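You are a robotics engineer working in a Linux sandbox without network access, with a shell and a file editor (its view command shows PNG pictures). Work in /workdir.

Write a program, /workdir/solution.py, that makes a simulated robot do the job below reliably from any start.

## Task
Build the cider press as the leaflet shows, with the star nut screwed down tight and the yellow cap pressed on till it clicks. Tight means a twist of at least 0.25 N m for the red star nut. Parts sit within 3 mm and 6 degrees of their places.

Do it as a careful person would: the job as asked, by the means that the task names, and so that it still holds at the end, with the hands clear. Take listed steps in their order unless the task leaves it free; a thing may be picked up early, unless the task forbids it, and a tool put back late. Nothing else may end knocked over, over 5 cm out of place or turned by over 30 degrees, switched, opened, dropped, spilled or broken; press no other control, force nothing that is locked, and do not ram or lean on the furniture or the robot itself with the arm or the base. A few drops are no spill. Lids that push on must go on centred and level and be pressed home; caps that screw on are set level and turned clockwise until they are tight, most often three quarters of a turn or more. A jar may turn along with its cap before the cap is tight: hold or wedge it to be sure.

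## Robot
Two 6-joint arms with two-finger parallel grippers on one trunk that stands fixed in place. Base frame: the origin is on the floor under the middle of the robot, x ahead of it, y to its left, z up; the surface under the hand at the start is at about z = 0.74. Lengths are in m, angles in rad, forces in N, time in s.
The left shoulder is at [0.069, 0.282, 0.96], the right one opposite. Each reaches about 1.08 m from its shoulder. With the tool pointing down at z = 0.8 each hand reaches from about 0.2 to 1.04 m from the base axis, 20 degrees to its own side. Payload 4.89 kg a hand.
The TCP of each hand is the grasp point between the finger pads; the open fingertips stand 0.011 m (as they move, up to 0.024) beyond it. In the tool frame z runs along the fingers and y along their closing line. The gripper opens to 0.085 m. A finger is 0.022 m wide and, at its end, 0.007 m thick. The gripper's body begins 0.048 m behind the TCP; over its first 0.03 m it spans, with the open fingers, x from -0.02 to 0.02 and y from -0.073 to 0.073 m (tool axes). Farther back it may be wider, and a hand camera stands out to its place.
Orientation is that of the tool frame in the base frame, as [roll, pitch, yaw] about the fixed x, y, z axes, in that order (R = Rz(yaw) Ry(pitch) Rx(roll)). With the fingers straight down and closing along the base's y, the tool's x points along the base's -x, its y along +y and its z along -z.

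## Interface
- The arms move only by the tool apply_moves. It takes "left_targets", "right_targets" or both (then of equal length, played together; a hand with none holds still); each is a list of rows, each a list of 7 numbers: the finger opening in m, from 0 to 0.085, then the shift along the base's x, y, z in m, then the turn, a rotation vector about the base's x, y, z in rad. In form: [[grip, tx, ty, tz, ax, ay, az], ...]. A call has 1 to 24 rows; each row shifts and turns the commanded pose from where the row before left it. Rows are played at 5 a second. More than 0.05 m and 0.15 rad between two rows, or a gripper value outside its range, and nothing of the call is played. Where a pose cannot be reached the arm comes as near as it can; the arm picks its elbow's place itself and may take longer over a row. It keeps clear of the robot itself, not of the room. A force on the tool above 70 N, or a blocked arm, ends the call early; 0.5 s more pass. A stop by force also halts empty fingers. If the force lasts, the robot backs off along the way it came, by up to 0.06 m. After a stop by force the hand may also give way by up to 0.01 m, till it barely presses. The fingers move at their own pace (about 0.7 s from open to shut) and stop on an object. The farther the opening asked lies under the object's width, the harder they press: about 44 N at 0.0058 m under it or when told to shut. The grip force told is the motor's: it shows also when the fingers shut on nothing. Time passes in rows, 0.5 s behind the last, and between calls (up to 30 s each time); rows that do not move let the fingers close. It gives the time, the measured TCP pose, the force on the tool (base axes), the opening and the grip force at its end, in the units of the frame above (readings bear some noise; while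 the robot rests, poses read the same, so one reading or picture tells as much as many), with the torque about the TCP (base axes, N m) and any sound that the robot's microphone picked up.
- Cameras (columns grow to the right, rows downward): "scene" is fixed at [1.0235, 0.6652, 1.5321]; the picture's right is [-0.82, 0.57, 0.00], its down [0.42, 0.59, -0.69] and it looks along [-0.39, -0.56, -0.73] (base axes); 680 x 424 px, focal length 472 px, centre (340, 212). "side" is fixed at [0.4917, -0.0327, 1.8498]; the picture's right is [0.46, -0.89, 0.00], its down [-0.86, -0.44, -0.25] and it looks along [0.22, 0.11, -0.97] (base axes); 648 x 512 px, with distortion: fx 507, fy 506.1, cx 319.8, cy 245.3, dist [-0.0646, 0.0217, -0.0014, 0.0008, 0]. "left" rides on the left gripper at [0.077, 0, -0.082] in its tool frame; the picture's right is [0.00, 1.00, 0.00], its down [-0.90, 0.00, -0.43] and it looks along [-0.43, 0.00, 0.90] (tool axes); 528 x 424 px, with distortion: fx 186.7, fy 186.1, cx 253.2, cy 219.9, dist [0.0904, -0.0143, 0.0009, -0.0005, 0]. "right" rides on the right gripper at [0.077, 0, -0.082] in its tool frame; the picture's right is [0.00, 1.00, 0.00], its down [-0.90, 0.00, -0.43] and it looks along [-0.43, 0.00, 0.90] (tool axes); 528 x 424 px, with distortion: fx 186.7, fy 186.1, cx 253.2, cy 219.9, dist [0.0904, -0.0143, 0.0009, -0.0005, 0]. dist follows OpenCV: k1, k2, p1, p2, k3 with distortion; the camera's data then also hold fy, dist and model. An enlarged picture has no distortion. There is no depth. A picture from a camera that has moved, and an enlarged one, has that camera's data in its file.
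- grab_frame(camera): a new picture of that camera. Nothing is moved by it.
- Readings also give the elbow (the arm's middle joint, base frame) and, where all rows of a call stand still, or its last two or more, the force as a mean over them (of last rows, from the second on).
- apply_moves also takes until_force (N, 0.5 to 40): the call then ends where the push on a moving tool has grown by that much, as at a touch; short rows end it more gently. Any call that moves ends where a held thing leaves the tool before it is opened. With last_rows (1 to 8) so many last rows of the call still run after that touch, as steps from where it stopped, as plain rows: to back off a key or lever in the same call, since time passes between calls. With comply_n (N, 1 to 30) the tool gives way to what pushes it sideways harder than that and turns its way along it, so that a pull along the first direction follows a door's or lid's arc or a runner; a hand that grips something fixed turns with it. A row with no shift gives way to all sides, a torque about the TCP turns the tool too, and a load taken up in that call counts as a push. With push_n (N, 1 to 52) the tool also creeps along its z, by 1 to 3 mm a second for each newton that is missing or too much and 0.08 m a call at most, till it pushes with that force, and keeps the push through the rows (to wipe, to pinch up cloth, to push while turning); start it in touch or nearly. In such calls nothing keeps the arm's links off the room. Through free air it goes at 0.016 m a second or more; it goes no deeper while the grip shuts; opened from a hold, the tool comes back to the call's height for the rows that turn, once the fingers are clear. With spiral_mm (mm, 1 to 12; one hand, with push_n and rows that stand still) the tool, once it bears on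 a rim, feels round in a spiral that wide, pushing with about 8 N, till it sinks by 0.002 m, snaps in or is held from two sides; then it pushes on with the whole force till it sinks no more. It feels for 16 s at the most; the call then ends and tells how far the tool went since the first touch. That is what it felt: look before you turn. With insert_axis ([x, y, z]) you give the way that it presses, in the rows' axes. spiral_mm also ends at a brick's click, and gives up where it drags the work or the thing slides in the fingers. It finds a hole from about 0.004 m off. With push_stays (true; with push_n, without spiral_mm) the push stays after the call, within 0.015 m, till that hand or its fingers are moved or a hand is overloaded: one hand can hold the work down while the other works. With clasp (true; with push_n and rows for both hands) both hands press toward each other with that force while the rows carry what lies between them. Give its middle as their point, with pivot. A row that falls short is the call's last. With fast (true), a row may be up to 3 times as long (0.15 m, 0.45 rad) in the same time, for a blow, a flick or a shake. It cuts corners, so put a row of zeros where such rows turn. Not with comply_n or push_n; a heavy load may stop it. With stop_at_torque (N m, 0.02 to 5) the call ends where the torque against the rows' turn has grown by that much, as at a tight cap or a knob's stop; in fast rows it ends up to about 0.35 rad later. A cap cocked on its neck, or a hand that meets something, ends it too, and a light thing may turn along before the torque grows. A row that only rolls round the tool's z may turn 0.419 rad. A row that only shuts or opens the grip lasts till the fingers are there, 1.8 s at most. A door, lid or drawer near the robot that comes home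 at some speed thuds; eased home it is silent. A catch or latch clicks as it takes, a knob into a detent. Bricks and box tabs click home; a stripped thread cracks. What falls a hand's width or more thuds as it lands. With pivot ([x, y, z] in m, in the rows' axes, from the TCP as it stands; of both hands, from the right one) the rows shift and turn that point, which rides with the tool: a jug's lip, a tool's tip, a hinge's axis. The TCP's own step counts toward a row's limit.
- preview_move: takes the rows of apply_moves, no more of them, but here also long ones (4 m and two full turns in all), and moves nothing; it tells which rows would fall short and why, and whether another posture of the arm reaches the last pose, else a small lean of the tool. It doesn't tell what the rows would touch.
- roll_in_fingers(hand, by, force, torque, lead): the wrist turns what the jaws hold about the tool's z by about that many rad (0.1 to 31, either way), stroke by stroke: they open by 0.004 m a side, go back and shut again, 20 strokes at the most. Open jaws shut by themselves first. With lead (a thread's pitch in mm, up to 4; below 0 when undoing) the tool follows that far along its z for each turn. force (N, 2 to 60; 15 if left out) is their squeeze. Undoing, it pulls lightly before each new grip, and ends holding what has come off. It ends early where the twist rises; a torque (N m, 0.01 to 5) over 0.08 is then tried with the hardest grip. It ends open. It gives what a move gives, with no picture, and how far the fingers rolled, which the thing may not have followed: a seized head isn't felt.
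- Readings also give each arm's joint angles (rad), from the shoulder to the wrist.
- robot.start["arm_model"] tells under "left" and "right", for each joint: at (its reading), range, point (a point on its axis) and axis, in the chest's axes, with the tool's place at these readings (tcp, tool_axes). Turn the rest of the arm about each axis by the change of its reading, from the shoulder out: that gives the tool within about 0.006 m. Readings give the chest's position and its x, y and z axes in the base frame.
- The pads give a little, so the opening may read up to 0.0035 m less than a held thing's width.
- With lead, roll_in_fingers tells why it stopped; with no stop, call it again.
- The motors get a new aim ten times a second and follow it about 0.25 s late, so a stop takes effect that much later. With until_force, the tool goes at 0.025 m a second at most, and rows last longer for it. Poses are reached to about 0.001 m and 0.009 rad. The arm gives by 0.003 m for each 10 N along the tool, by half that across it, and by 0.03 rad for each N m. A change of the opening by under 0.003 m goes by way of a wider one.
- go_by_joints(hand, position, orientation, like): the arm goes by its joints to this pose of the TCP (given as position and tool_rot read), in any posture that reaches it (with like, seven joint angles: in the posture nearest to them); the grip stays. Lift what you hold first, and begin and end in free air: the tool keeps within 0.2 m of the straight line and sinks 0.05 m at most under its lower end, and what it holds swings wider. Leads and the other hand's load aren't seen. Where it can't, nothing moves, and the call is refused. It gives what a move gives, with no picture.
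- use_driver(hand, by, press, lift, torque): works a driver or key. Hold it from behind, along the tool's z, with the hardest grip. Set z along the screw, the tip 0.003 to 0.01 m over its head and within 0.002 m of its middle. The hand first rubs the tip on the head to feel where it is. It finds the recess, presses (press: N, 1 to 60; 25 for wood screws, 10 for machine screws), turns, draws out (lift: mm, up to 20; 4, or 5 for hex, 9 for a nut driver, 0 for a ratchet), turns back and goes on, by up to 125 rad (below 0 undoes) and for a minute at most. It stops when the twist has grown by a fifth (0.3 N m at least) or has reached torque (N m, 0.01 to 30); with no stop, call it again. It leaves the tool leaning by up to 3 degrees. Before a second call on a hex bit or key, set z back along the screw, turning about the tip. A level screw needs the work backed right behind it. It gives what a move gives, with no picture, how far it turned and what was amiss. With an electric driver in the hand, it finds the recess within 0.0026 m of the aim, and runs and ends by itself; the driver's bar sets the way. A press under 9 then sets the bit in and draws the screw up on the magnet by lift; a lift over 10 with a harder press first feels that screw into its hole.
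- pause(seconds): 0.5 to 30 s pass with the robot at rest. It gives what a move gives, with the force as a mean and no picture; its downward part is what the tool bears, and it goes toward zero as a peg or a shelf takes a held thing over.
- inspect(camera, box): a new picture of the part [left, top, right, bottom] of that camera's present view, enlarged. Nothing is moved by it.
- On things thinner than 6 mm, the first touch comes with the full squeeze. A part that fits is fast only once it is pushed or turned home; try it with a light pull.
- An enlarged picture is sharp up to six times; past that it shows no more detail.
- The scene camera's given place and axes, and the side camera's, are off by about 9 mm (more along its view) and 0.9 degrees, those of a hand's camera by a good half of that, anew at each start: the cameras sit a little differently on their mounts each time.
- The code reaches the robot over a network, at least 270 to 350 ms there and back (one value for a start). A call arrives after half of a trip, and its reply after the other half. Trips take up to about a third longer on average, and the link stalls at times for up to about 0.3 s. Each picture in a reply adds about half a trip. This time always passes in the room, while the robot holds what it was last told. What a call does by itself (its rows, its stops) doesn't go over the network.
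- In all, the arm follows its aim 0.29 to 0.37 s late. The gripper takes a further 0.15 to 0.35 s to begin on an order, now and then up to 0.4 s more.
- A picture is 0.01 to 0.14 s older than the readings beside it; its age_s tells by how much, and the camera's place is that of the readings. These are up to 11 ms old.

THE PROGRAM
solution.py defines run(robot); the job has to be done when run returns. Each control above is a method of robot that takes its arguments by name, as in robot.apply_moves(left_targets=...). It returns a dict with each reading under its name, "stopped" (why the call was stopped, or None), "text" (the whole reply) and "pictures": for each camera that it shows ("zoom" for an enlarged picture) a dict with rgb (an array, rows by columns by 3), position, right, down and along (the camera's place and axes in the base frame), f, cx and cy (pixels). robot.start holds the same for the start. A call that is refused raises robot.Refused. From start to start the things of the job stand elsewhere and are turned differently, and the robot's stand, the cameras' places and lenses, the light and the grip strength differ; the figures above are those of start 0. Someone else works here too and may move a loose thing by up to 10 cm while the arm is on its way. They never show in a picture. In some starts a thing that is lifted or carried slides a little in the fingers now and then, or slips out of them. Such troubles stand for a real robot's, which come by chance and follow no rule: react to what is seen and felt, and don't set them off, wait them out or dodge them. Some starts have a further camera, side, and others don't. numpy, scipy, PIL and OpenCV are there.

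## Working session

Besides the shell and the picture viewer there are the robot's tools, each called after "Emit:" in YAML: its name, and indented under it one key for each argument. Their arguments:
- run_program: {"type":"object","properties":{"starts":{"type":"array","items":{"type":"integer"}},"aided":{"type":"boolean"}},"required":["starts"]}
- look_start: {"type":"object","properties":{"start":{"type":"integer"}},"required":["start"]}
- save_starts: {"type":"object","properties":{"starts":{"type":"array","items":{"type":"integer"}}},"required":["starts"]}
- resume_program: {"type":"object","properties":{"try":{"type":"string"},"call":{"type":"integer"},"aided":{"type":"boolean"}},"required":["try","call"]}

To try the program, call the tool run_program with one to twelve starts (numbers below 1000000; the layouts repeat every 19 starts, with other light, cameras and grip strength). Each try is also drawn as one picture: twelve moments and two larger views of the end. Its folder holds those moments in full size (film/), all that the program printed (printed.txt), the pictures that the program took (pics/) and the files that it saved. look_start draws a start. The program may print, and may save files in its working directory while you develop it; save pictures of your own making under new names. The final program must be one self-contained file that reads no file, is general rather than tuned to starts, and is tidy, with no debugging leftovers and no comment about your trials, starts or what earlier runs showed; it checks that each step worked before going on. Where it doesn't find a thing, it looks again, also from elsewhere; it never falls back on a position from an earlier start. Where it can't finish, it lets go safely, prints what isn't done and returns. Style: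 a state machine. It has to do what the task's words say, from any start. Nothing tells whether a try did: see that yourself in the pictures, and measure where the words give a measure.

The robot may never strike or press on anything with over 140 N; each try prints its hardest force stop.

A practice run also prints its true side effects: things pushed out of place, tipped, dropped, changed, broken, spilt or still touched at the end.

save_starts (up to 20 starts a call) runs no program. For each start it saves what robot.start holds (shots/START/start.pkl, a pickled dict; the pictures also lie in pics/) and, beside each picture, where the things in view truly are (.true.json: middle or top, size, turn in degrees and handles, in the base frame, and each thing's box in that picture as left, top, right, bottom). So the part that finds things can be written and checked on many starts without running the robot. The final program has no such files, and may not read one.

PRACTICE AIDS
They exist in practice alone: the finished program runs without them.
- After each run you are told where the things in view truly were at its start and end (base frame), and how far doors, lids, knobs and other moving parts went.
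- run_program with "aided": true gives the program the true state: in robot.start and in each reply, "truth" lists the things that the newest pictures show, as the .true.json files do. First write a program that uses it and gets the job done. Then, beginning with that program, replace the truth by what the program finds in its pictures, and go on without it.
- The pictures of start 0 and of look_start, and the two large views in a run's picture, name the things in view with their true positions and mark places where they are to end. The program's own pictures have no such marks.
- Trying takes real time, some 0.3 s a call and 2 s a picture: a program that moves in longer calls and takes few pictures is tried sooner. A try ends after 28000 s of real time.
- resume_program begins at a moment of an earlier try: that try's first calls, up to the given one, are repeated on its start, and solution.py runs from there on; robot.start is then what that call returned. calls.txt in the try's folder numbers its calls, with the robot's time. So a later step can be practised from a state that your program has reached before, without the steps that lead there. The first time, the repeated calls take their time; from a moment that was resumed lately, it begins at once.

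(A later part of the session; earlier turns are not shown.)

Emit:
run_program:
  starts: [13]
  aided: true

```text
start 13: the program ran to its end; ended at 158 s after 94 calls; force stops 0; side effects: none; picture: runs/003_start13/film.png
truly, at the start (base frame, m): cider press pan middle [0.765, 0.002, 0.848], turned -87.0 degrees; slotted foot ring middle [0.575, 0.224, 0.748], turned 37.0 degrees; oak stave middle [0.742, 0.361, 0.796], turned -96.0 degrees; oak stave middle [0.737, 0.317, 0.796], turned -96.0 degrees; oak stave middle [0.733, 0.273, 0.796], turned -96.0 degrees; oak stave middle [0.728, 0.229, 0.796], turned -96.0 degrees; oak stave middle [0.723, 0.186, 0.796], turned -96.0 degrees; oak stave middle [0.796, 0.355, 0.796], turned -96.0 degrees; oak stave middle [0.791, 0.311, 0.796], turned -96.0 degrees; oak stave middle [0.786, 0.267, 0.796], turned -96.0 degrees; oak stave middle [0.781, 0.223, 0.796], turned -96.0 degrees; oak stave middle [0.776, 0.18, 0.796], turned -96.0 degrees; top hoop middle [0.796, -0.226, 0.748], turned -22.0 degrees; pressing plate middle [0.814, -0.441, 0.785], turned 92.0 degrees; pressure block middle [0.584, 0.0, 0.751], turned -67.0 degrees; thrust ring middle [0.549, -0.158, 0.745], turned -135.0 degrees
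truly, at the end (base frame, m): cider press pan middle [0.765, 0.002, 0.848], turned -88.0 degrees; slotted foot ring middle [0.575, 0.224, 0.748], turned 37.0 degrees; oak stave middle [0.742, 0.361, 0.796], turned -96.0 degrees; oak stave middle [0.737, 0.317, 0.796], turned -96.0 degrees; oak stave middle [0.733, 0.273, 0.796], turned -96.0 degrees; oak stave middle [0.728, 0.229, 0.796], turned -96.0 degrees; oak stave middle [0.723, 0.186, 0.796], turned -96.0 degrees; oak stave middle [0.796, 0.355, 0.796], turned -96.0 degrees; oak stave middle [0.791, 0.311, 0.796], turned -96.0 degrees; oak stave middle [0.786, 0.267, 0.796], turned -96.0 degrees; oak stave middle [0.781, 0.223, 0.796], turned -96.0 degrees; oak stave middle [0.776, 0.18, 0.796], turned -96.0 degrees; top hoop middle [0.796, -0.226, 0.748], turned -22.0 degrees; pressing plate middle [0.814, -0.441, 0.785], turned 92.0 degrees; pressure block middle [0.584, 0.0, 0.751], turned -67.0 degrees; thrust ring middle [0.549, -0.158, 0.745], turned -135.0 degrees
2 269.7 377.0 1.5s 
move right 12 [ 0.5  -0.45  1.1 ] err [-0.6 -1.3 -0.4] [ 0.26 -0.29 -0.03] None [] 3.4s 108.2
move left 15 [8.9620e-01 1.0000e-03 1.0042e+00] err [-106.   135.1   24.7] [-0.2  -7.18 -0.02] None [] 4.1s 111.7
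shot pan [83, 144, 270, 295] 531.2 468.3 213.7 1.6s 
move left 4 [7.4460e-01 1.0000e-03 1.0677e+00] err [-2.1 -1.3 -2.6] [ 0.09  0.26 -0.01] None [] 2.1s 114.0
shot pan [168, 106, 339, 244] 586.6 262.8 348.9 1.6s 
move left 9 [ 0.79   -0.0099  1.0415] err [0.9 1.9 2. ] [-0.06 -0.18  0.07] None [] 2.9s 117.3
shot pan [159, 98, 344, 248] 541.4 268.4 343.3 1.6s 
move left 9 [ 0.7449 -0.0335  1.0258] err [ 0.7 -0.4 -0.2] [ 0.28 -0.02  0.26] None [] 3.0s 120.5
shot pan [157, 96, 349, 251] 523.9 264.2 337.5 1.6s 
move left 9 [ 0.8237 -0.1026  1.0042] err [-54.5  46.5  13.4] [-10.26   2.39 -46.34] None [] 1.8s 122.8
shot pan [155, 105, 346, 258] 528.7 270.9 317.2 1.6s 
move left 20 [ 0.7331 -0.0434  1.0721] err [ 2.1  0.4 -1.8] [-0.22 -0.05  0.03] None [] 4.7s 128.3
shot pan [170, 105, 338, 240] 597.7 261.3 359.4 2.0s 
move left 8 [0.55 0.25 1.05] err [ 0.1 -0.5  0.4] [-0.09 -0.17 -0.44] None [] 2.7s 131.3
move left 5 [0.6771 0.224  0.868 ] err [ 0.9  1.2 -1.2] [0.18 0.2  0.1 ] None [] 2.0s 133.3
shot ring [159, 97, 345, 247] 541.6 267.0 346.2 1.6s 
move left 8 [0.5939 0.2014 0.9032] err [-1.8 -0.9  2.3] [ 0.09 -0.19  0.12] None [] 2.8s 136.4
shot ring [162, 99, 346, 246] 547.6 261.4 346.4 1.8s 
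move left 12 [0.5664 0.2168 0.9056] err [ 0.7 -0.4 -0.6] [ 0.   -0.31 -0.03] None [] 3.3s 140.2
shot ring [161, 97, 347, 247] 541.6 261.4 346.2 1.5s 
move left 8 [0.8707 0.27   0.9564] err [-43.6  -8.   -3.7] [ 2.12 -6.41  5.21] None [] 2.6s 143.2
shot rack [146, 100, 374, 283] 442.8 248.9 276.5 1.5s 
move left 8 [0.7741 0.252  0.9926] err [ 0.1  0.  -3.1] [ 0.13 -0.16  0.18] None [] 3.0s 146.4
shot rack [141, 84, 363, 262] 458.3 266.5 321.9 2.0s 
move left 12 [0.7402 0.2542 0.9925] err [-0.1  1.  -0.2] [-0.13  0.02  0.29] None [] 3.8s 150.3
shot rack [142, 84, 362, 261] 460.7 266.4 323.5 1.6s 
move left 8 [1.0308 0.135  0.9533] err [-150.4   61.1   18.2] [  7.81 -22.47  19.65] None [] 2.2s 152.7
shot cap [159, 159, 252, 233] 1075.9 532.7 349.0 1.4s 
move left 9 [0.9075 0.1261 0.9915] err [-23.8  55.5 -16. ] [ 4.09  4.49 54.87] None [] 1.7s 154.7
shot cap [176, 166, 265, 237] 1120.6 456.6 322.1 1.8s 
move left 6 [0.8607 0.102  0.9862] err [ 1.5 -0.2  0.3] [-0.13  0.02  0.06] None [] 2.3s 157.4
shot cap [209, 136, 298, 208] 1114.3 262.1 494.9 1.4s
```

```bash
cd /workdir; d=$(ls -d runs/* | tail -1); cat $d/printed.txt | cut -c1-230 | head -70; ls $d; ls $d/pics | wc -l
```

```text
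move left 5 [0.5 0.5 1.1] err [-1.8 -2.6  0.1] [-0.21 -0.06 -0.02] None [] 2.4s 1.9
clock: 1.9
left_position: [0.4982, 0.4974, 1.1001]
left_tool_rot: [-3.138, 0.001, -3.142]
left_contact_force: [0.8, 0.7, 0.3]
left_wrist_torque: [-0.01, -0.04, -0.02]
left_width: 0.0851
left_grasp_force: 0.0
left_joint angles: [-0.483, -0.157, 0.0, 1.824, 1.667, 1.566, -0.483]
left_elbow: [0.0042, 0.3821, 1.3796]
right_position: [0.5342, -0.2634, 1.0968]
right_tool_rot: [-3.142, 0.0, -3.141]
right_contact_force: [0.6, -0.5, 0.7]
right_wrist_torque: [0.0, 0.01, 0.01]
right_width: 0.0852
right_grasp_force: 0.2
right_joint angles: [0.047, -0.019, 0.0, 1.709, 1.689, 1.571, 0.047]
right_elbow: [0.0489, -0.4131, 1.385]
left joints allow a turn about the tool's z of: [2.443, -3.491]
chest position: [-0.0, 0.0001, 0.9599]
chest axes: [[1.0, 0.0001, 0.0], [-0.0001, 1.0, 0.0], [0.0, 0.0, 1.0]]
move right 11 [8.9620e-01 1.0000e-03 1.0042e+00] err [-120.9  -88.1   28.7] [ 0.09 -8.44  0.06] None [] 2.8s 4.6
shot pan [213, 153, 390, 295] 566.5 125.2 200.6 1.8s ['stopped', 'text', '3.03 times; it has an f, cx and cy of its own', 'truth', 'pictures']
move right 4 [7.4460e-01 1.0000e-03 1.0677e+00] err [1.2 2.1 0.4] [-0.2   0.49  0.06] None [] 2.1s 6.9
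shot pan [167, 104, 338, 242] 587.2 265.8 355.2 2.0s 
move right 9 [0.79   0.0119 1.0415] err [-0.5  0.2  0.5] [ 0.25  0.01 -0.12] None [] 3.3s 10.2
shot pan [159, 97, 346, 247] 539.2 265.7 345.6 1.6s 
move right 9 [0.7449 0.0355 1.0258] err [ 0.4 -1.1  0.2] [-0.03  0.29 -0.03] None [] 3.3s 13.4
shot pan [155, 95, 348, 250] 523.3 268.2 340.0 1.8s 
move right 9 [0.8237 0.1046 1.0042] err [-53.8 -48.3  13.6] [10.25  2.52 46.53] None [] 2.2s 15.7
shot pan [160, 106, 350, 259] 528.5 259.0 314.4 1.6s 
move right 20 [0.7331 0.0454 1.0721] err [ 1.1  1.4 -0.3] [-0.11 -0.08 -0.21] None [] 5.3s 21.2
shot pan [168, 105, 336, 239] 597.4 267.4 361.0 1.9s 
move right 10 [ 0.7677 -0.0494  1.0258] err [-1.9 -0.   0.5] [ 0.05 -0.11 -0.12] None [] 3.5s 24.7
shot pan [157, 95, 350, 250] 523.4 262.9 340.1 1.6s 
move right 15 [0.8046 0.     1.0283] err [ 0.9 -0.8 -1.7] [-0.03  0.    0.08] None [] 4.3s 29.1
shot spindle [193, 115, 314, 212] 822.0 262.5 455.9 1.8s 
move right 9 [ 0.7535 -0.0563  1.0265] err [-1.   0.8  0.8] [-0.03 -0.47 -0.06] None [] 3.2s 32.4
shot spindle [160, 88, 345, 236] 544.3 265.7 374.9 1.6s 
move right 4 [ 0.6529 -0.0769  0.9915] err [ 1.3 -0.4  1. ] [0.51 0.05 0.18] None [] 2.1s 34.6
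shot pan [159, 87, 345, 236] 541.5 267.0 375.3 2.0s 
move right 8 [0.7316 0.005  0.8958] err [-1.1 -1.  -1.1] [-0.32  0.49  0.08] None [] 3.3s 37.8
shot spout [217, 145, 291, 204] 1338.0 258.1 535.2 1.5s 
move right 7 [ 0.664  -0.0042  0.9091] err [-0.   0.4  0.2] [ 0.22 -0.39 -0.07] None [] 2.5s 40.7
shot spout [215, 142, 290, 201] 1320.0 268.8 551.7 1.8s 
move right 6 [ 0.55 -0.2   1.05] err [0.3 1.8 1.6] [ 0.61 -0.   -0.03] None [] 2.4s 43.3
move right 9 [ 0.9045 -0.226   0.8869] err [-76.6   3.3  33.1] [-0.09 -6.22 -0.05] None [] 2.9s 46.2
shot hoop [158, 143, 343, 292] 537.9 271.1 219.3 2.0s 
move right 8 [ 0.8026 -0.2181  0.9244] err [3.3 2.3 1.2] [-0.04  0.15  0.18] None [] 3.1s 49.3
shot hoop [148, 85, 358, 254] 482.7 264.2 336.7 1.6s 
move right 12 [ 0.7577 -0.1939  0.9174] err [ 0.2 -0.4 -0.1] [-0.2  -0.11 -0.12] None [] 3.6s 53.1
shot hoop [148, 88, 358, 256] 482.9 264.2 330.7 1.8s 
move right 9 [ 0.9161 -0.441   0.898 ] err [-37.1  54.7   4.6] [ -4.2  -11.59  -8.01] None [] 3.1s 56.6
shot plate [125, 123, 286, 253] 620.0 414.5 315.3 1.4s 
move right 8 [ 0.8243 -0.4288  0.9352] err [ 2.3 -0.8 -0.1] [-0.14 -0.15  0.15] None [] 2.9s 59.6
shot plate [178, 110, 332, 234] 649.9 257.7 374.7 1.8s 
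move right 12 [ 0.7848 -0.4165  0.9313] err [-0.7 -0.1  0.2] [ 0.54 -0.21 -0.17] None [] 3.6s 63.5
shot plate [175, 112, 329, 235] 649.9 267.7 369.7 1.6s 
move right 9 [ 0.8171 -0.46    0.873 ] err [ 0.7 -0.1  1.6] [-0.02 -0.38  0.39] None [] 2.8s 66.8
shot strainer [192, 122, 315, 221] 809.0 262.4 418.4 1.7s 
move right 8 [ 0.7253 -0.4478  0.9102] err [-0.3  0.9 -2. ] [-0.47 -0.09 -0.09] None [] 2.6s 69.8
shot strainer [191, 123, 315, 223] 802.3 264.5 410.3 1.4s 
move right 12 [ 0.6858 -0.4355  0.9063] err [-0.5 -1.2  0.4] [ 0.05 -0.47  0.13] None [] 3.4s 73.7
shot strainer [191, 122, 315, 221] 802.3 264.5 416.7 1.9s 
move right 9 [ 0.6494 -0.305   0.8351] err [-1.3 -0.3 -0.4] [-0.02  0.08 -0.25] None [] 3.0s 76.9
shot nut [166, 104, 339, 243] 581.0 265.8 352.1 1.5s 
move right 8 [ 0.5775 -0.2841  0.8719] err [1.5 1.2 0.7] [-0.26 -0.2   0.14] None [] 3.0s 80.0
shot nut [167, 101, 340, 240] 580.8 262.9 361.1 1.8s 
move right 12 [ 0.549  -0.2958  0.8741] err [-0.8 -0.9 -1.6] [ 0.17 -0.41  0.27] None [] 3.6s 83.9
shot nut [166, 103, 340, 243] 577.7 264.2 352.7 1.4s 
calls.txt
film
film.png
pics
printed.txt
shots.pkl
solution.py
98
```

```bash
cd /workdir; cat > dev/ld.py <<'E'
import pickle,cv2,numpy as np
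from scipy.spatial.transform import Rotation as Rot
def load(d):
    S=pickle.load(open(d+'/shots.pkl','rb'))
    for s in S:
        s['rgb']=cv2.imdecode(np.frombuffer(s['rgb'],np.uint8),1)[...,::-1].copy()
        if 'rot' in s: s['R']=Rot.from_euler('xyz',s['rot']).as_matrix()
    return S
def grid(ims,out,cols=4,scale=1,labels=None):
    ims=[cv2.resize(i,None,fx=scale,fy=scale,interpolation=cv2.INTER_CUBIC if scale>1 else cv2.INTER_AREA) for i in ims]
    h=max(i.shape[0] for i in ims);w=max(i.shape[1] for i in ims)
    rows=(len(ims)+cols-1)//cols
    S=np.zeros((rows*h,min(cols,len(ims))*w,3),np.uint8)
    for k,i in enumerate(ims):
        r,c=divmod(k,cols)
        S[r*h:r*h+i.shape[0],c*w:c*w+i.shape[1]]=i[...,::-1] if i.ndim==3 else i[...,None]
        cv2.putText(S,str(labels[k] if labels is not None else k),(c*w+3,r*h+14),0,0.5,(0,255,255),1)
    cv2.imwrite(out,S)
E
cd dev; python3 - <<'E'
from ld import *
S=load('../runs/003_start13')
print(set(t['name'] for s in S for t in s['truth']))
print([(i,s['name']) for i,s in enumerate(S)])
print({k:v for k,v in S[2].items() if k not in('rgb','truth')})
grid([s['rgb'] for s in S[:12]],'../s1.png',4,0.9)
grid([s['rgb'] for s in S[12:30]]+[S[i]['rgb'] for i in (36,37,38,40,41,44)],'../s2.png',6,0.62,list(range(12,30))+[36,37,38,40,41,44])
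E
```

```text
{'top hoop', 'pressure block', 'slotted foot ring', 'pressing plate', 'thrust ring', 'oak stave', 'cider press pan'}
[(0, 'pan'), (1, 'pan'), (2, 'pan'), (3, 'pan'), (4, 'pan'), (5, 'pan'), (6, 'pan'), (7, 'spindle'), (8, 'spindle'), (9, 'pan'), (10, 'spout'), (11, 'spout'), (12, 'hoop'), (13, 'hoop'), (14, 'hoop'), (15, 'plate'), (16, 'plate'), (17, 'plate'), (18, 'strainer'), (19, 'strainer'), (20, 'strainer'), (21, 'nut'), (22, 'nut'), (23, 'nut'), (24, 'thrust'), (25, 'thrust'), (26, 'thrust'), (27, 'block'), (28, 'block'), (29, 'block'), (30, 'pan'), (31, 'pan'), (32, 'pan'), (33, 'pan'), (34, 'pan'), (35, 'pan'), (36, 'ring'), (37, 'ring'), (38, 'ring'), (39, 'rack'), (40, 'rack'), (41, 'rack'), (42, 'cap'), (43, 'cap'), (44, 'cap')]
{'position': array([ 0.7624, -0.0603,  1.1234]), 'right': array([-0.9386,  0.345 ,  0.0036]), 'down': array([0.3126, 0.8459, 0.4321]), 'along': array([ 0.1461,  0.4067, -0.9018]), 'f': 539.2, 'cx': 265.7, 'cy': 345.6, 'age_s': 0.053, 'name': 'pan', 'hand': 'right', 'p': array([0.7895, 0.0121, 1.042 ]), 'rot': array([ 3.14 ,  0.004, -1.922]), 'box': [159, 97, 346, 247], 'width': 0.0852, 'joints': [0.375, 0.993, 0.0, 0.342, 1.335, 1.567, -0.845], 'R': array([[-3.44025504e-01, -9.38960296e-01, -1.19328649e-04],
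       [-9.38951784e-01,  3.44021838e-01,  4.30374001e-03],
       [-3.99998933e-03,  1.59264018e-03, -9.99990732e-01]])}
```

View /workdir/s1.png

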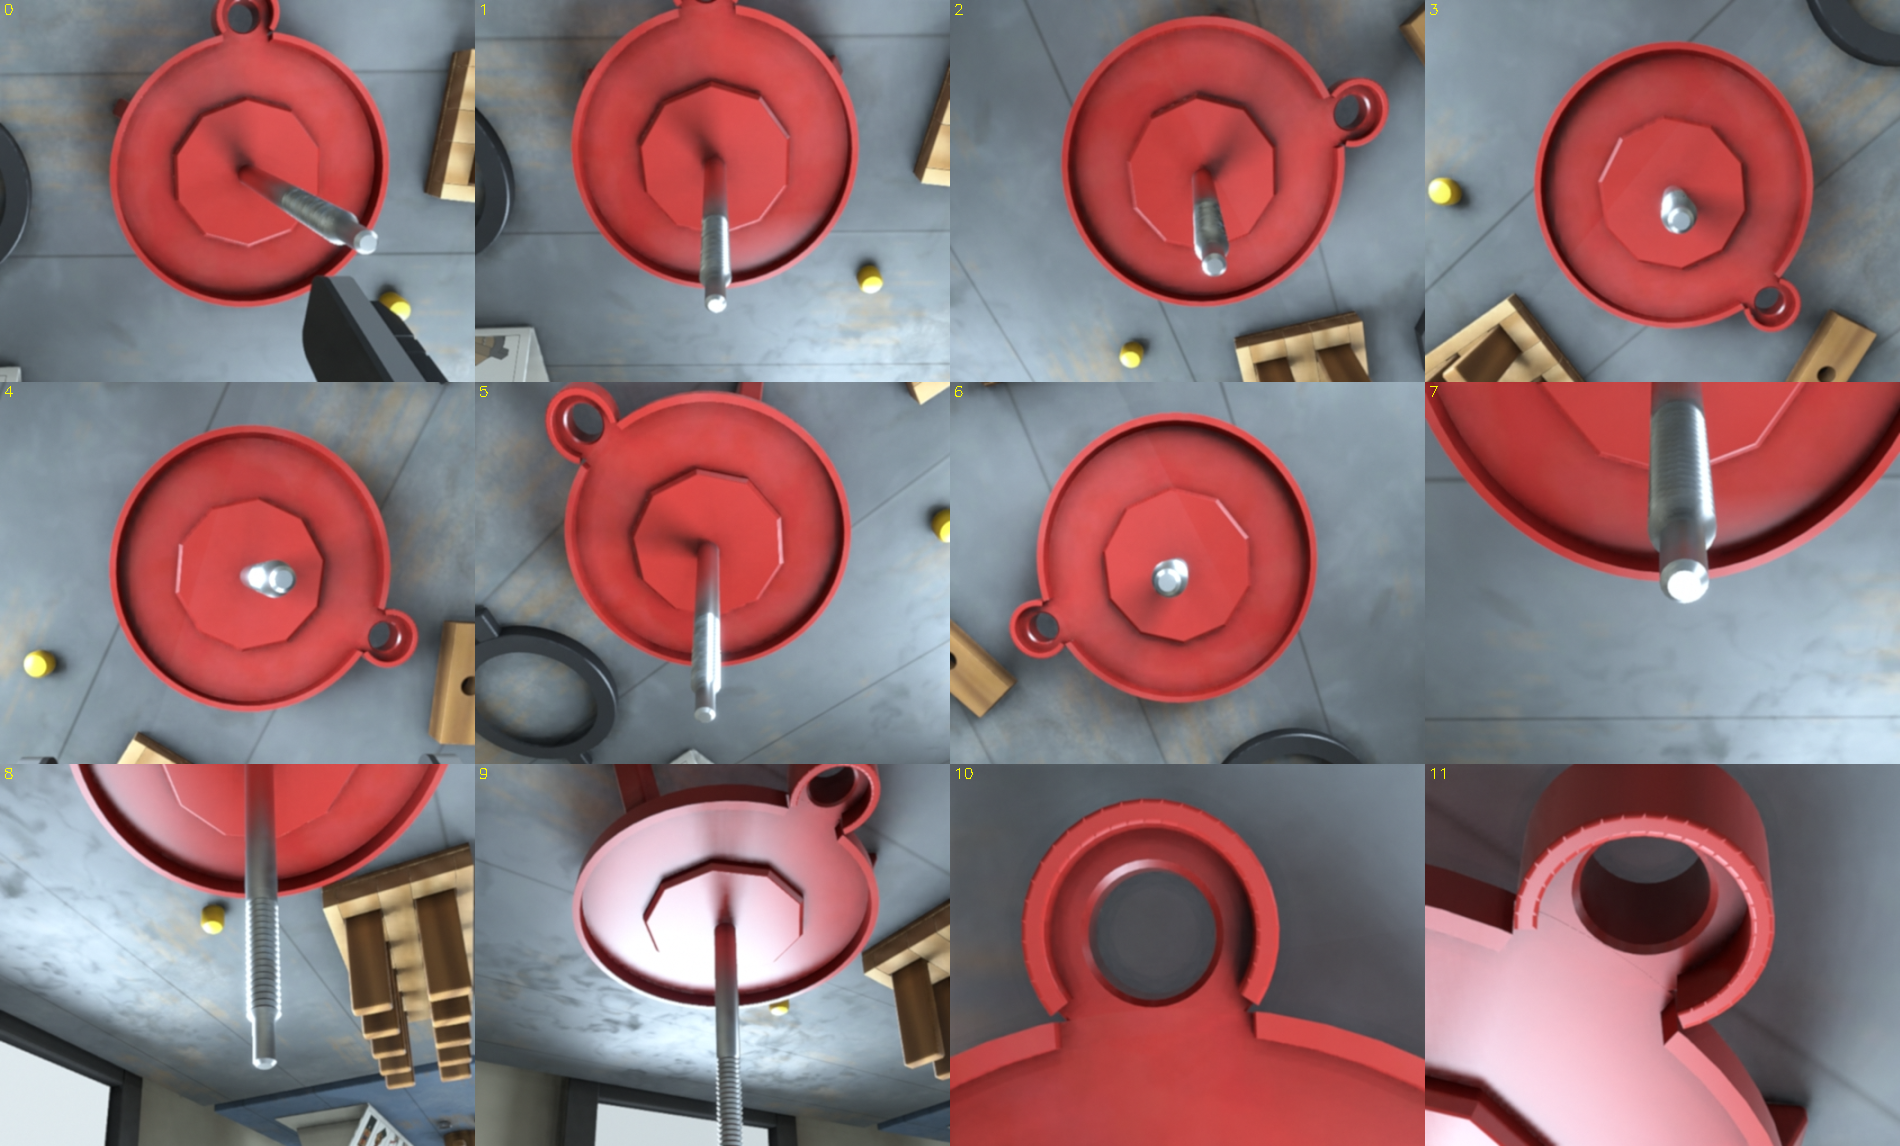

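View /workdir/s2.png

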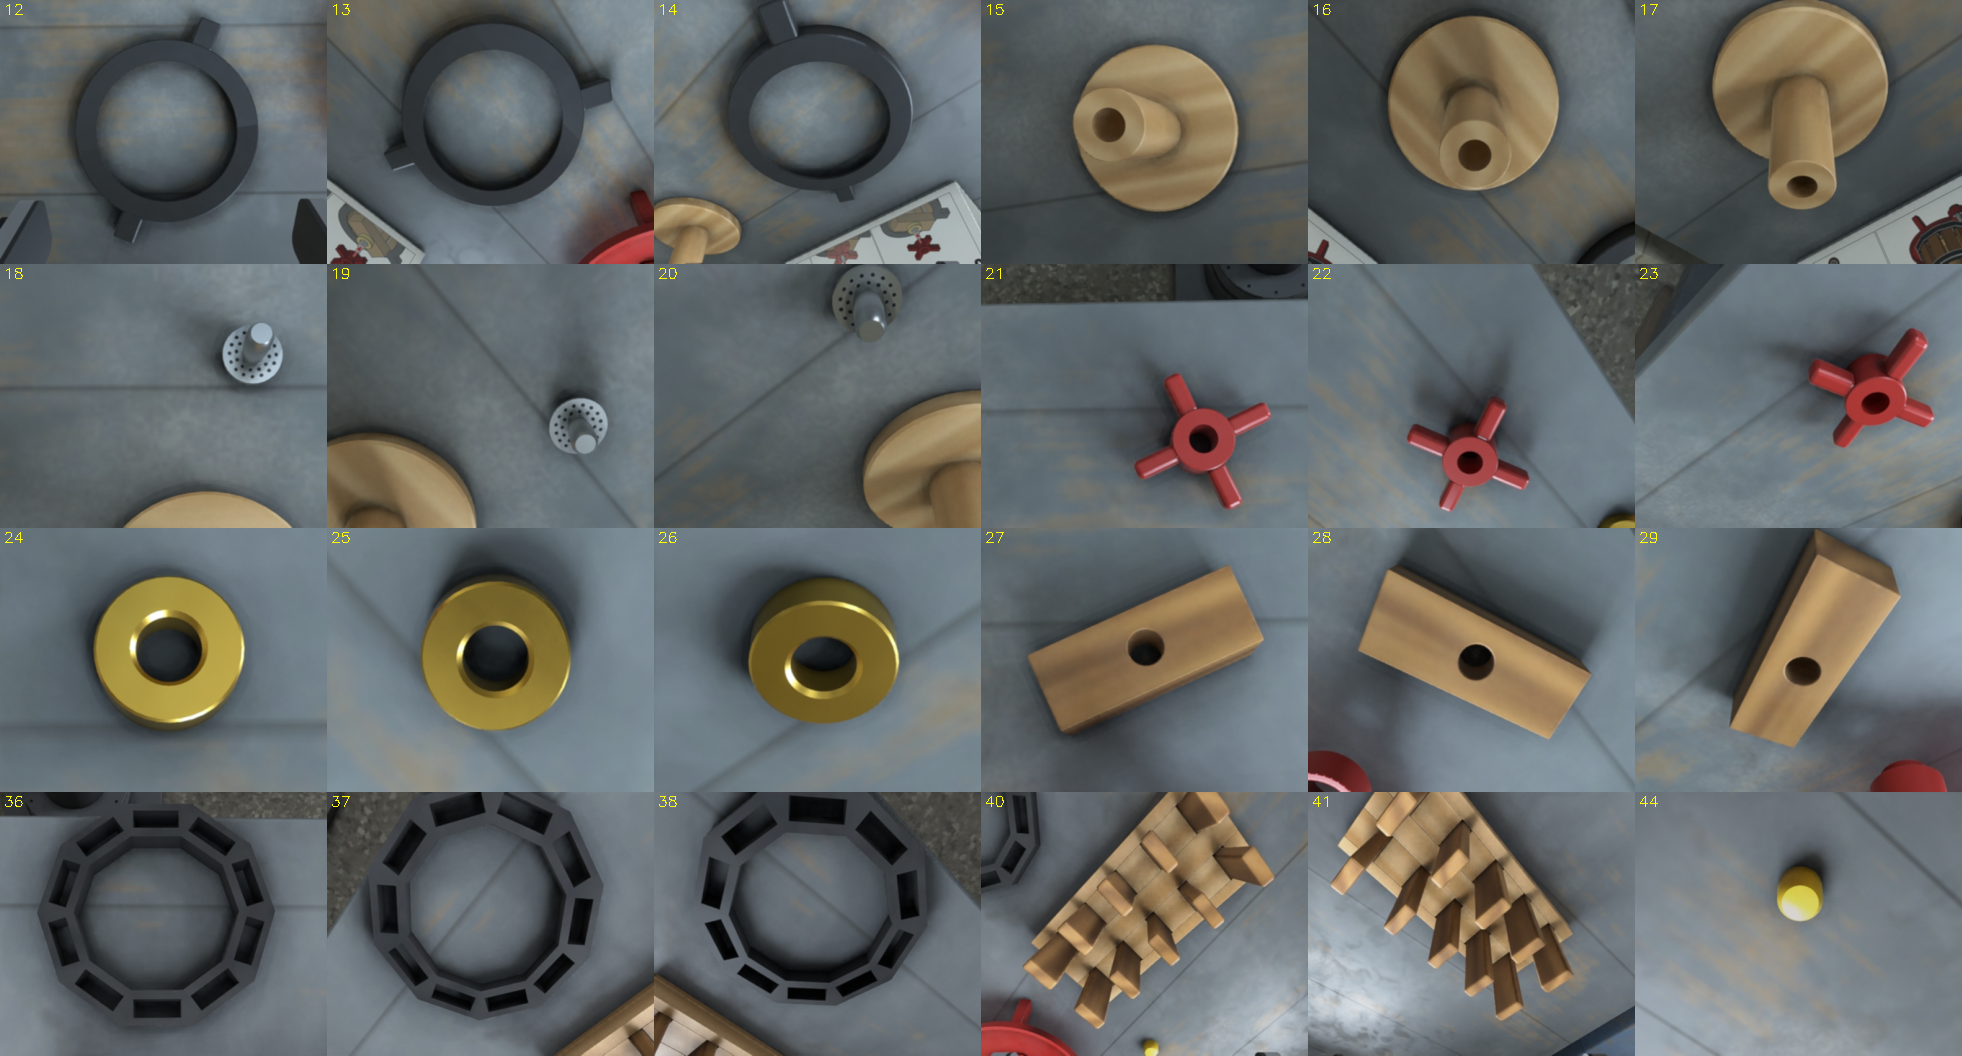

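```bash
cd /workdir/dev; cat > meas.py <<'E'
from ld import *
from scipy.optimize import least_squares
from scipy.ndimage import map_coordinates
import json
D=np.pi/180
def rv(w): return Rot.from_rotvec(w).as_matrix()
def rz(a): return rv([0,0,a])
def cam(s,m):
    Rc=np.stack([s['right'],s['down'],s['along']],1); u,_,vt=np.linalg.svd(Rc); Rc=u@vt
    return Rc@rv(m[3:6]), s['position']+Rc@m[:3]
def proj(s,m,P):
    Rc,pc=cam(s,m); q=(P-pc)@Rc
    return np.stack([s['f']*q[:,0]/q[:,2]+s['cx'],s['f']*q[:,1]/q[:,2]+s['cy']],1)
def back(s,m,uv,z):
    Rc,pc=cam(s,m); uv=np.atleast_2d(uv)
    d=np.stack([(uv[:,0]-s['cx'])/s['f'],(uv[:,1]-s['cy'])/s['f'],np.ones(len(uv))],1)@Rc.T
    return pc+d*((z-pc[2])/d[:,2])[:,None]
def ortho(s,m,c,z,half,res=0.0003,yaw=0):
    g=np.arange(-half,half,res); X,Y=np.meshgrid(g,-g)
    P=np.stack([X.ravel(),Y.ravel(),0*X.ravel()],1)@rz(yaw).T+[c[0],c[1],z]
    uv=proj(s,m,P).reshape(len(g),len(g),2).astype(np.float32)
    return cv2.remap(s['rgb'],uv[...,0],uv[...,1],cv2.INTER_CUBIC)
def tri(obs):
    A=np.zeros((3,3));b=np.zeros(3)
    for s,m,uv in obs:
        Rc,pc=cam(s,m); d=Rc@[(uv[0]-s['cx'])/s['f'],(uv[1]-s['cy'])/s['f'],1]; d/=np.linalg.norm(d)
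        M=np.eye(3)-np.outer(d,d);A+=M;b+=M@pc
    return np.linalg.solve(A,b)
def circ(r,z,c=(0,0),n=90,a0=0,a1=2*np.pi):
    a=a0+(np.arange(n)+.5)/n*(a1-a0)
    N=np.stack([np.cos(a),np.sin(a),0*a],1)
    return N*r+[c[0],c[1],z],np.stack([-np.sin(a),np.cos(a),0*a],1),N
def poly(V,z,n=8,margin=0.15):
    P=[];T=[];N=[]
    for i in range(len(V)):
        a=np.array([*V[i],z]);b=np.array([*V[(i+1)%len(V)],z]);t=(b-a)/np.linalg.norm(b-a)
        for u in np.linspace(margin,1-margin,n): P.append(a+u*(b-a));T.append(t);N.append([t[1],-t[0],0])
    return np.array(P),np.array(T),np.array(N)
def ngon(ap,k,a0=0): 
    r=ap/np.cos(np.pi/k); return [(r*np.cos(a0+(i+.5)*2*np.pi/k),r*np.sin(a0+(i+.5)*2*np.pi/k)) for i in range(k)]
def limb(r,z0,z1,eye,c=(0,0),n=12):
    d=np.array(eye[:2])-c; L=np.linalg.norm(d); b=np.arctan2(d[1],d[0]); h=np.arccos(min(1,r/L))
    P=[];T=[];N=[]
    for sg in(1,-1):
        a=b+sg*h
        for z in np.linspace(z0,z1,n): P.append([c[0]+r*np.cos(a),c[1]+r*np.sin(a),z]);T.append([0,0,1]);N.append([np.cos(a),np.sin(a),0])
    return np.array(P),np.array(T,float),np.array(N)
def fit(views,model,par,free,mounts,freem=(),ranges=(12,8,5,3,2,2),show=None,verbose=True,sig=1.0):
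    """model(par,eye_local,view)-> list of (name,(P,T,N),cond); cond 'all','near' (side wall faces eye),'far'"""
    for s in views: s['g']=cv2.GaussianBlur(np.sqrt(s['rgb'].astype(np.float32))*16,(0,0),sig)
    def unpack(x):
        p=dict(par); p.update(zip(free,x[:len(free)])); M=dict(mounts)
        for i,h in enumerate(freem): M[h]=x[len(free)+6*i:len(free)+6*i+6]
        return p,M
    def geo(p,M,s):
        k=s.get('pose','')
        R=rz(p['yaw'+k]);t=np.array([p['x'+k],p['y'+k],p['z'+k]]); eye=R.T@(cam(s,M[s['hand']])[1]-t)
        F=model(p,eye,s)
        P=np.concatenate([f[1][0] for f in F]);T=np.concatenate([f[1][1] for f in F]);N=np.concatenate([f[1][2] for f in F])
        names=np.concatenate([[f[0]]*len(f[1][0]) for f in F]);cond=np.concatenate([[f[2]]*len(f[1][0]) for f in F])
        fc=np.sum((eye-P)*N,1)/np.linalg.norm(eye-P,axis=1)
        ok=(cond=='all')|((cond=='near')&(fc>0.05))|((cond=='far')&(fc<-0.05))
        return P@R.T+t,T@R.T,ok,names
    x=np.array([par[k] for k in free]+[v for h in freem for v in mounts[h]],float)
    for rg in ranges:
        p,M=unpack(x); obs=[]
        for s in views:
            P,T,ok,names=geo(p,M,s); uv=proj(s,M[s['hand']],P); t=proj(s,M[s['hand']],P+1e-4*T)-uv; t/=np.linalg.norm(t,axis=1)[:,None]; n=np.stack([t[:,1],-t[:,0]],1)
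            o=np.arange(-rg-1,rg+1.01,0.25)
            prof=0
            for dt in(-2,-1,0,1,2):
                Q=uv[:,None]+o[None,:,None]*n[:,None]+dt*t[:,None]
                prof=prof+np.stack([map_coordinates(s['g'][...,c],[Q[...,1],Q[...,0]],order=1,mode='nearest') for c in range(3)],-1)/5
            g=np.linalg.norm(prof[:,8:]-prof[:,:-8],axis=2)/2; oo=o[4:-4]
            pk=np.zeros_like(g,bool); pk[:,1:-1]=(g[:,1:-1]>=g[:,:-2])&(g[:,1:-1]>g[:,2:])
            sc=g*pk*np.exp(-.5*(oo/(rg*.7))**2); j=sc.argmax(1); i=np.arange(len(j)); j=np.clip(j,1,len(oo)-2)
            a,b,c=g[i,j-1],g[i,j],g[i,j+1]; off=oo[j]+0.25*np.clip(.5*(a-c)/(a-2*b+c-1e-9),-1,1)
            H,W=s['rgb'].shape[:2]
            ok&=(sc.max(1)>0)&(b>1.5)&(uv[:,0]>4)&(uv[:,0]<W-4)&(uv[:,1]>4)&(uv[:,1]<H-4)
            obs.append((ok,uv+off[:,None]*n,n,names,np.sqrt(np.minimum(b,8)/8)))
        def res(x,split=False):
            p,M=unpack(x);r=[]
            for s,(ok,q,n,names,w) in zip(views,obs):
                r.append((np.sum((proj(s,M[s['hand']],geo(p,M,s)[0])-q)*n,1)*(1 if split else w))[ok])
            return r if split else np.concatenate(r+[(x-x00)*20])
        x00=x.copy()
        o=least_squares(res,x,loss='cauchy',f_scale=max(0.4,rg/6),x_scale=1e-3,max_nfev=8); x=o.x
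    p,M=unpack(x); sd=np.sqrt(np.diag(np.linalg.inv(o.jac.T@o.jac)))
    r=res(x,True)
    if verbose:
        print(' '.join(f"{k}={p[k]*(1/D if 'yaw' in k else 1e3):.2f}({sd[i]*(1/D if 'yaw' in k else 1e3):.2f})" for i,k in enumerate(free)))
        for i,h in enumerate(freem): print(h,np.round(M[h][:3]*1e3,2),np.round(M[h][3:]/D,3),np.round(sd[len(free)+6*i:][:6]*[1e3,1e3,1e3,1/D,1/D,1/D],2))
        print('per view',[round(float(np.median(abs(k))),2) for k in r])
        nm=np.concatenate([ob[3][ob[0]] for ob in obs]); rr=np.concatenate(r)
        print({str(k):(int((nm==k).sum()),round(float(np.median(abs(rr[nm==k]))),2)) for k in np.unique(nm)})
    if show:
        ims=[]
        for s,ob in zip(views,obs):
            im=cv2.resize((np.sqrt(s['rgb']/255.)*255).astype(np.uint8),None,fx=2,fy=2,interpolation=cv2.INTER_CUBIC); P,T,ok,_=geo(p,M,s)
            uv=proj(s,M[s['hand']],P)
            for u in uv[ok]: cv2.circle(im,tuple(int(v) for v in np.round((u*2+.5)*4)),4,(0,255,0),-1,shift=2)
            ims.append(im)
        grid(ims[:show[1]],show[0],2 if show[1]<=4 else 3,0.8 if show[1]<=4 else 0.6)
    return p,M
E
python3 - <<'E'
from meas import *
S=load('../runs/003_start13')
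Rm=[];
for s in S[:45:3]:
    Rc,pc=cam(s,np.zeros(6)); print(np.round((s['R'].T@(pc-s['p']))*1e3,1),np.round(s['R'].T@Rc[:,2],4))
z=np.zeros(6)
# rough
k=1/0.9
print(tri([(S[0],z,(365*k,241*k)),(S[1],z,((716-475)*k,303*k)),(S[2],z,((1214-950)*k,265*k)),(S[8],z,(264*k,(1063-764)*k))]))
print(tri([(S[0],z,(244*k,172*k)),(S[1],z,((714-475)*k,162*k)),(S[2],z,((1204-950)*k,172*k)),(S[9],z,((725-475)*k,(925-764)*k))]))
print(tri([(S[0],z,(242*k,15*k)),(S[2],z,((1352-950)*k,113*k)),(S[10],z,((1155-950)*k,(932-764)*k)),(S[11],z,((1645-1425)*k,(890-764)*k))]))
E
```

```text
[ 77.4   0.1 -81.6] [-0.4281  0.      0.9037]
[ 76.3   0.3 -82. ] [-4.305e-01  4.000e-04  9.026e-01]
[ 77.   -0.7 -81.5] [-0.4306 -0.0013  0.9026]
[ 76.7   0.5 -82.4] [-4.263e-01  3.000e-04  9.046e-01]
[ 77.4   0.  -81.4] [-4.274e-01 -6.000e-04  9.041e-01]
[ 77.4   0.1 -81. ] [-0.429  -0.0011  0.9033]
[ 76.9   0.2 -80.9] [-0.4257 -0.      0.9049]
[ 77.3  -0.2 -81.2] [-4.287e-01  8.000e-04  9.034e-01]
[ 77.4   0.1 -81. ] [-4.296e-01  1.000e-04  9.030e-01]
[ 77.6  -0.1 -80.9] [-0.4302  0.0035  0.9027]
[ 76.9   0.9 -82.2] [-4.286e-01 -9.000e-04  9.035e-01]
[ 77.9  -0.5 -81.9] [-4.320e-01 -1.000e-04  9.019e-01]
[ 77.2   1.2 -81.9] [-0.4306 -0.0017  0.9026]
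[ 76.9   0.8 -81.8] [-0.4271  0.0015  0.9042]
[ 76.5   1.3 -82.3] [-0.4276  0.      0.904 ]
[0.77494112 0.00357232 0.95307914]
[0.77170952 0.00111189 0.78692925]
[ 0.66921283 -0.00264037  0.78471321]
```

```bash
cd /workdir/dev; cat > m1.py <<'E'
from meas import *
S=load('../runs/003_start13')
def pan(p,eye,s):
    F=[('rimo',circ(p['ro'],p['zr'],a0=-np.pi/2+.3,a1=1.5*np.pi-.3),'far'),('rimi',circ(p['ri'],p['zr'],a0=-np.pi/2+.3,a1=1.5*np.pi-.3),'all'),('rimo2',circ(p['ro'],p['zr'],a0=-np.pi/2+.3,a1=1.5*np.pi-.3),'near'),
       ('spo',circ(p['so'],p['zs'],(0,-p['sd']),40,2.3,2*np.pi+.84),'far'),
       ('hole',circ(p['sh'],p['zh'],(0,-p['sd']),30),'near'),
       ('boss',poly(ngon(p['ba'],10,p['byaw']),p['zb']),'far')]
    if s.get('tip'): F+=[('thr',limb(p['rt'],0.165,0.195,eye),'all'),('shaft',limb(p['rs'],0.07,0.14,eye),'all'),('tip',limb(p['rp'],0.202,0.212,eye,n=6),'all')]
    return F
V=[S[i] for i in (0,1,2,3,4,5,6,9,30,31,32,33,34,35)]
for i in (1,5,9,35): S[i]['tip']=1
par=dict(x=0.7815,y=0.003,z=0.74,yaw=-87.5*D,ro=0.091,ri=0.087,zr=0.056,so=0.018,zs=0.056,sd=0.103,sh=0.0095,zh=0.044,ba=0.049,zb=0.049,byaw=0,rt=0.006,rs=0.006,rp=0.004)
par.update(x=0.774,y=0.002)
M=dict(left=np.zeros(6),right=np.zeros(6))
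def rim(p,eye,s): return pan(p,eye,s)[:1]+[('a',circ(p['ro'],p['zr']),'all')]
p,M=fit(V,rim,par,['x','y','zr'],M,['left','right'],ranges=(25,20,15,10,6),sig=2)
p['zs']=p['zr']
p,M=fit(V,lambda *a:pan(*a)[:4],p,['x','y','yaw','zr','ro','ri','sd','so','zs'],M,['left','right'],ranges=(8,5,3,2))
p,M=fit(V,pan,p,[k for k in p if k not in('z',)],M,['left','right'],ranges=(4,3,2,2),show=('../s1.png',6))
pickle.dump((p,M),open('m1.pkl','wb'))
E
time python3 m1.py
```

```text
x=774.29(0.05) y=0.47(0.04) zr=54.14(0.12)
left [ 4.02 15.4  16.  ] [2.074 0.004 0.481] [0.59 0.79 0.3  0.13 0.09 0.06]
right [-1.56 -1.88  0.99] [-0.724 -0.104  0.709] [0.66 0.54 0.16 0.09 0.1  0.07]
per view [1.37, 0.75, 0.71, 0.77, 0.77, 0.42, 0.72, 0.74, 0.6, 1.4, 1.02, 1.04, 0.78, 0.91]
{'a': (1221, 0.92), 'rimo': (1085, 0.81)}
x=775.82(0.04) y=2.29(0.03) yaw=-86.41(0.07) zr=54.75(0.15) ro=88.38(0.08) ri=88.38(0.08) sd=103.39(0.27) so=18.11(0.23) zs=55.19(0.51)
left [-0.08 15.66 17.21] [ 2.219  0.957 -0.176] [0.69 1.05 0.42 0.18 0.11 0.09]
right [-0.39 -0.4   2.57] [-0.447 -0.233  0.538] [0.53 0.55 0.28 0.09 0.08 0.05]
per view [0.11, 0.18, 0.1, 0.21, 0.12, 0.22, 0.08, 0.32, 0.79, 0.45, 0.92, 0.87, 0.19, 0.62]
{'rimi': (1161, 0.23), 'rimo': (1043, 0.22), 'rimo2': (72, 0.33), 'spo': (186, 0.52)}
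x=775.85(0.03) y=2.32(0.02) yaw=-86.52(0.07) ro=88.43(0.08) ri=88.42(0.08) zr=54.67(0.14) so=17.98(0.19) zs=55.38(0.47) sd=104.10(0.22) sh=5.84(0.80) zh=24.45(2.81) ba=46.76(0.11) zb=51.48(0.52) byaw=-0.88(0.38) rt=7.10(0.13) rs=7.00(0.11) rp=4.46(0.16)
left [-0.39 13.74 16.57] [ 1.916  1.095 -0.536] [0.54 0.97 0.39 0.16 0.09 0.06]
right [-0.76 -0.31  2.5 ] [-0.431 -0.185  0.579] [0.28 0.47 0.25 0.08 0.05 0.04]
per view [0.18, 0.24, 0.16, 0.26, 0.14, 0.29, 0.16, 0.39, 0.66, 0.49, 0.61, 1.05, 0.24, 0.72]
{'boss': (725, 0.49), 'hole': (65, 0.68), 'rimi': (1169, 0.24), 'rimo': (1049, 0.23), 'rimo2': (71, 0.33), 'shaft': (83, 0.39), 'spo': (175, 0.43), 'thr': (77, 0.68), 'tip': (30, 0.36)}
real	1m39.003s
user	1m42.316s
sys	0m0.449s
```

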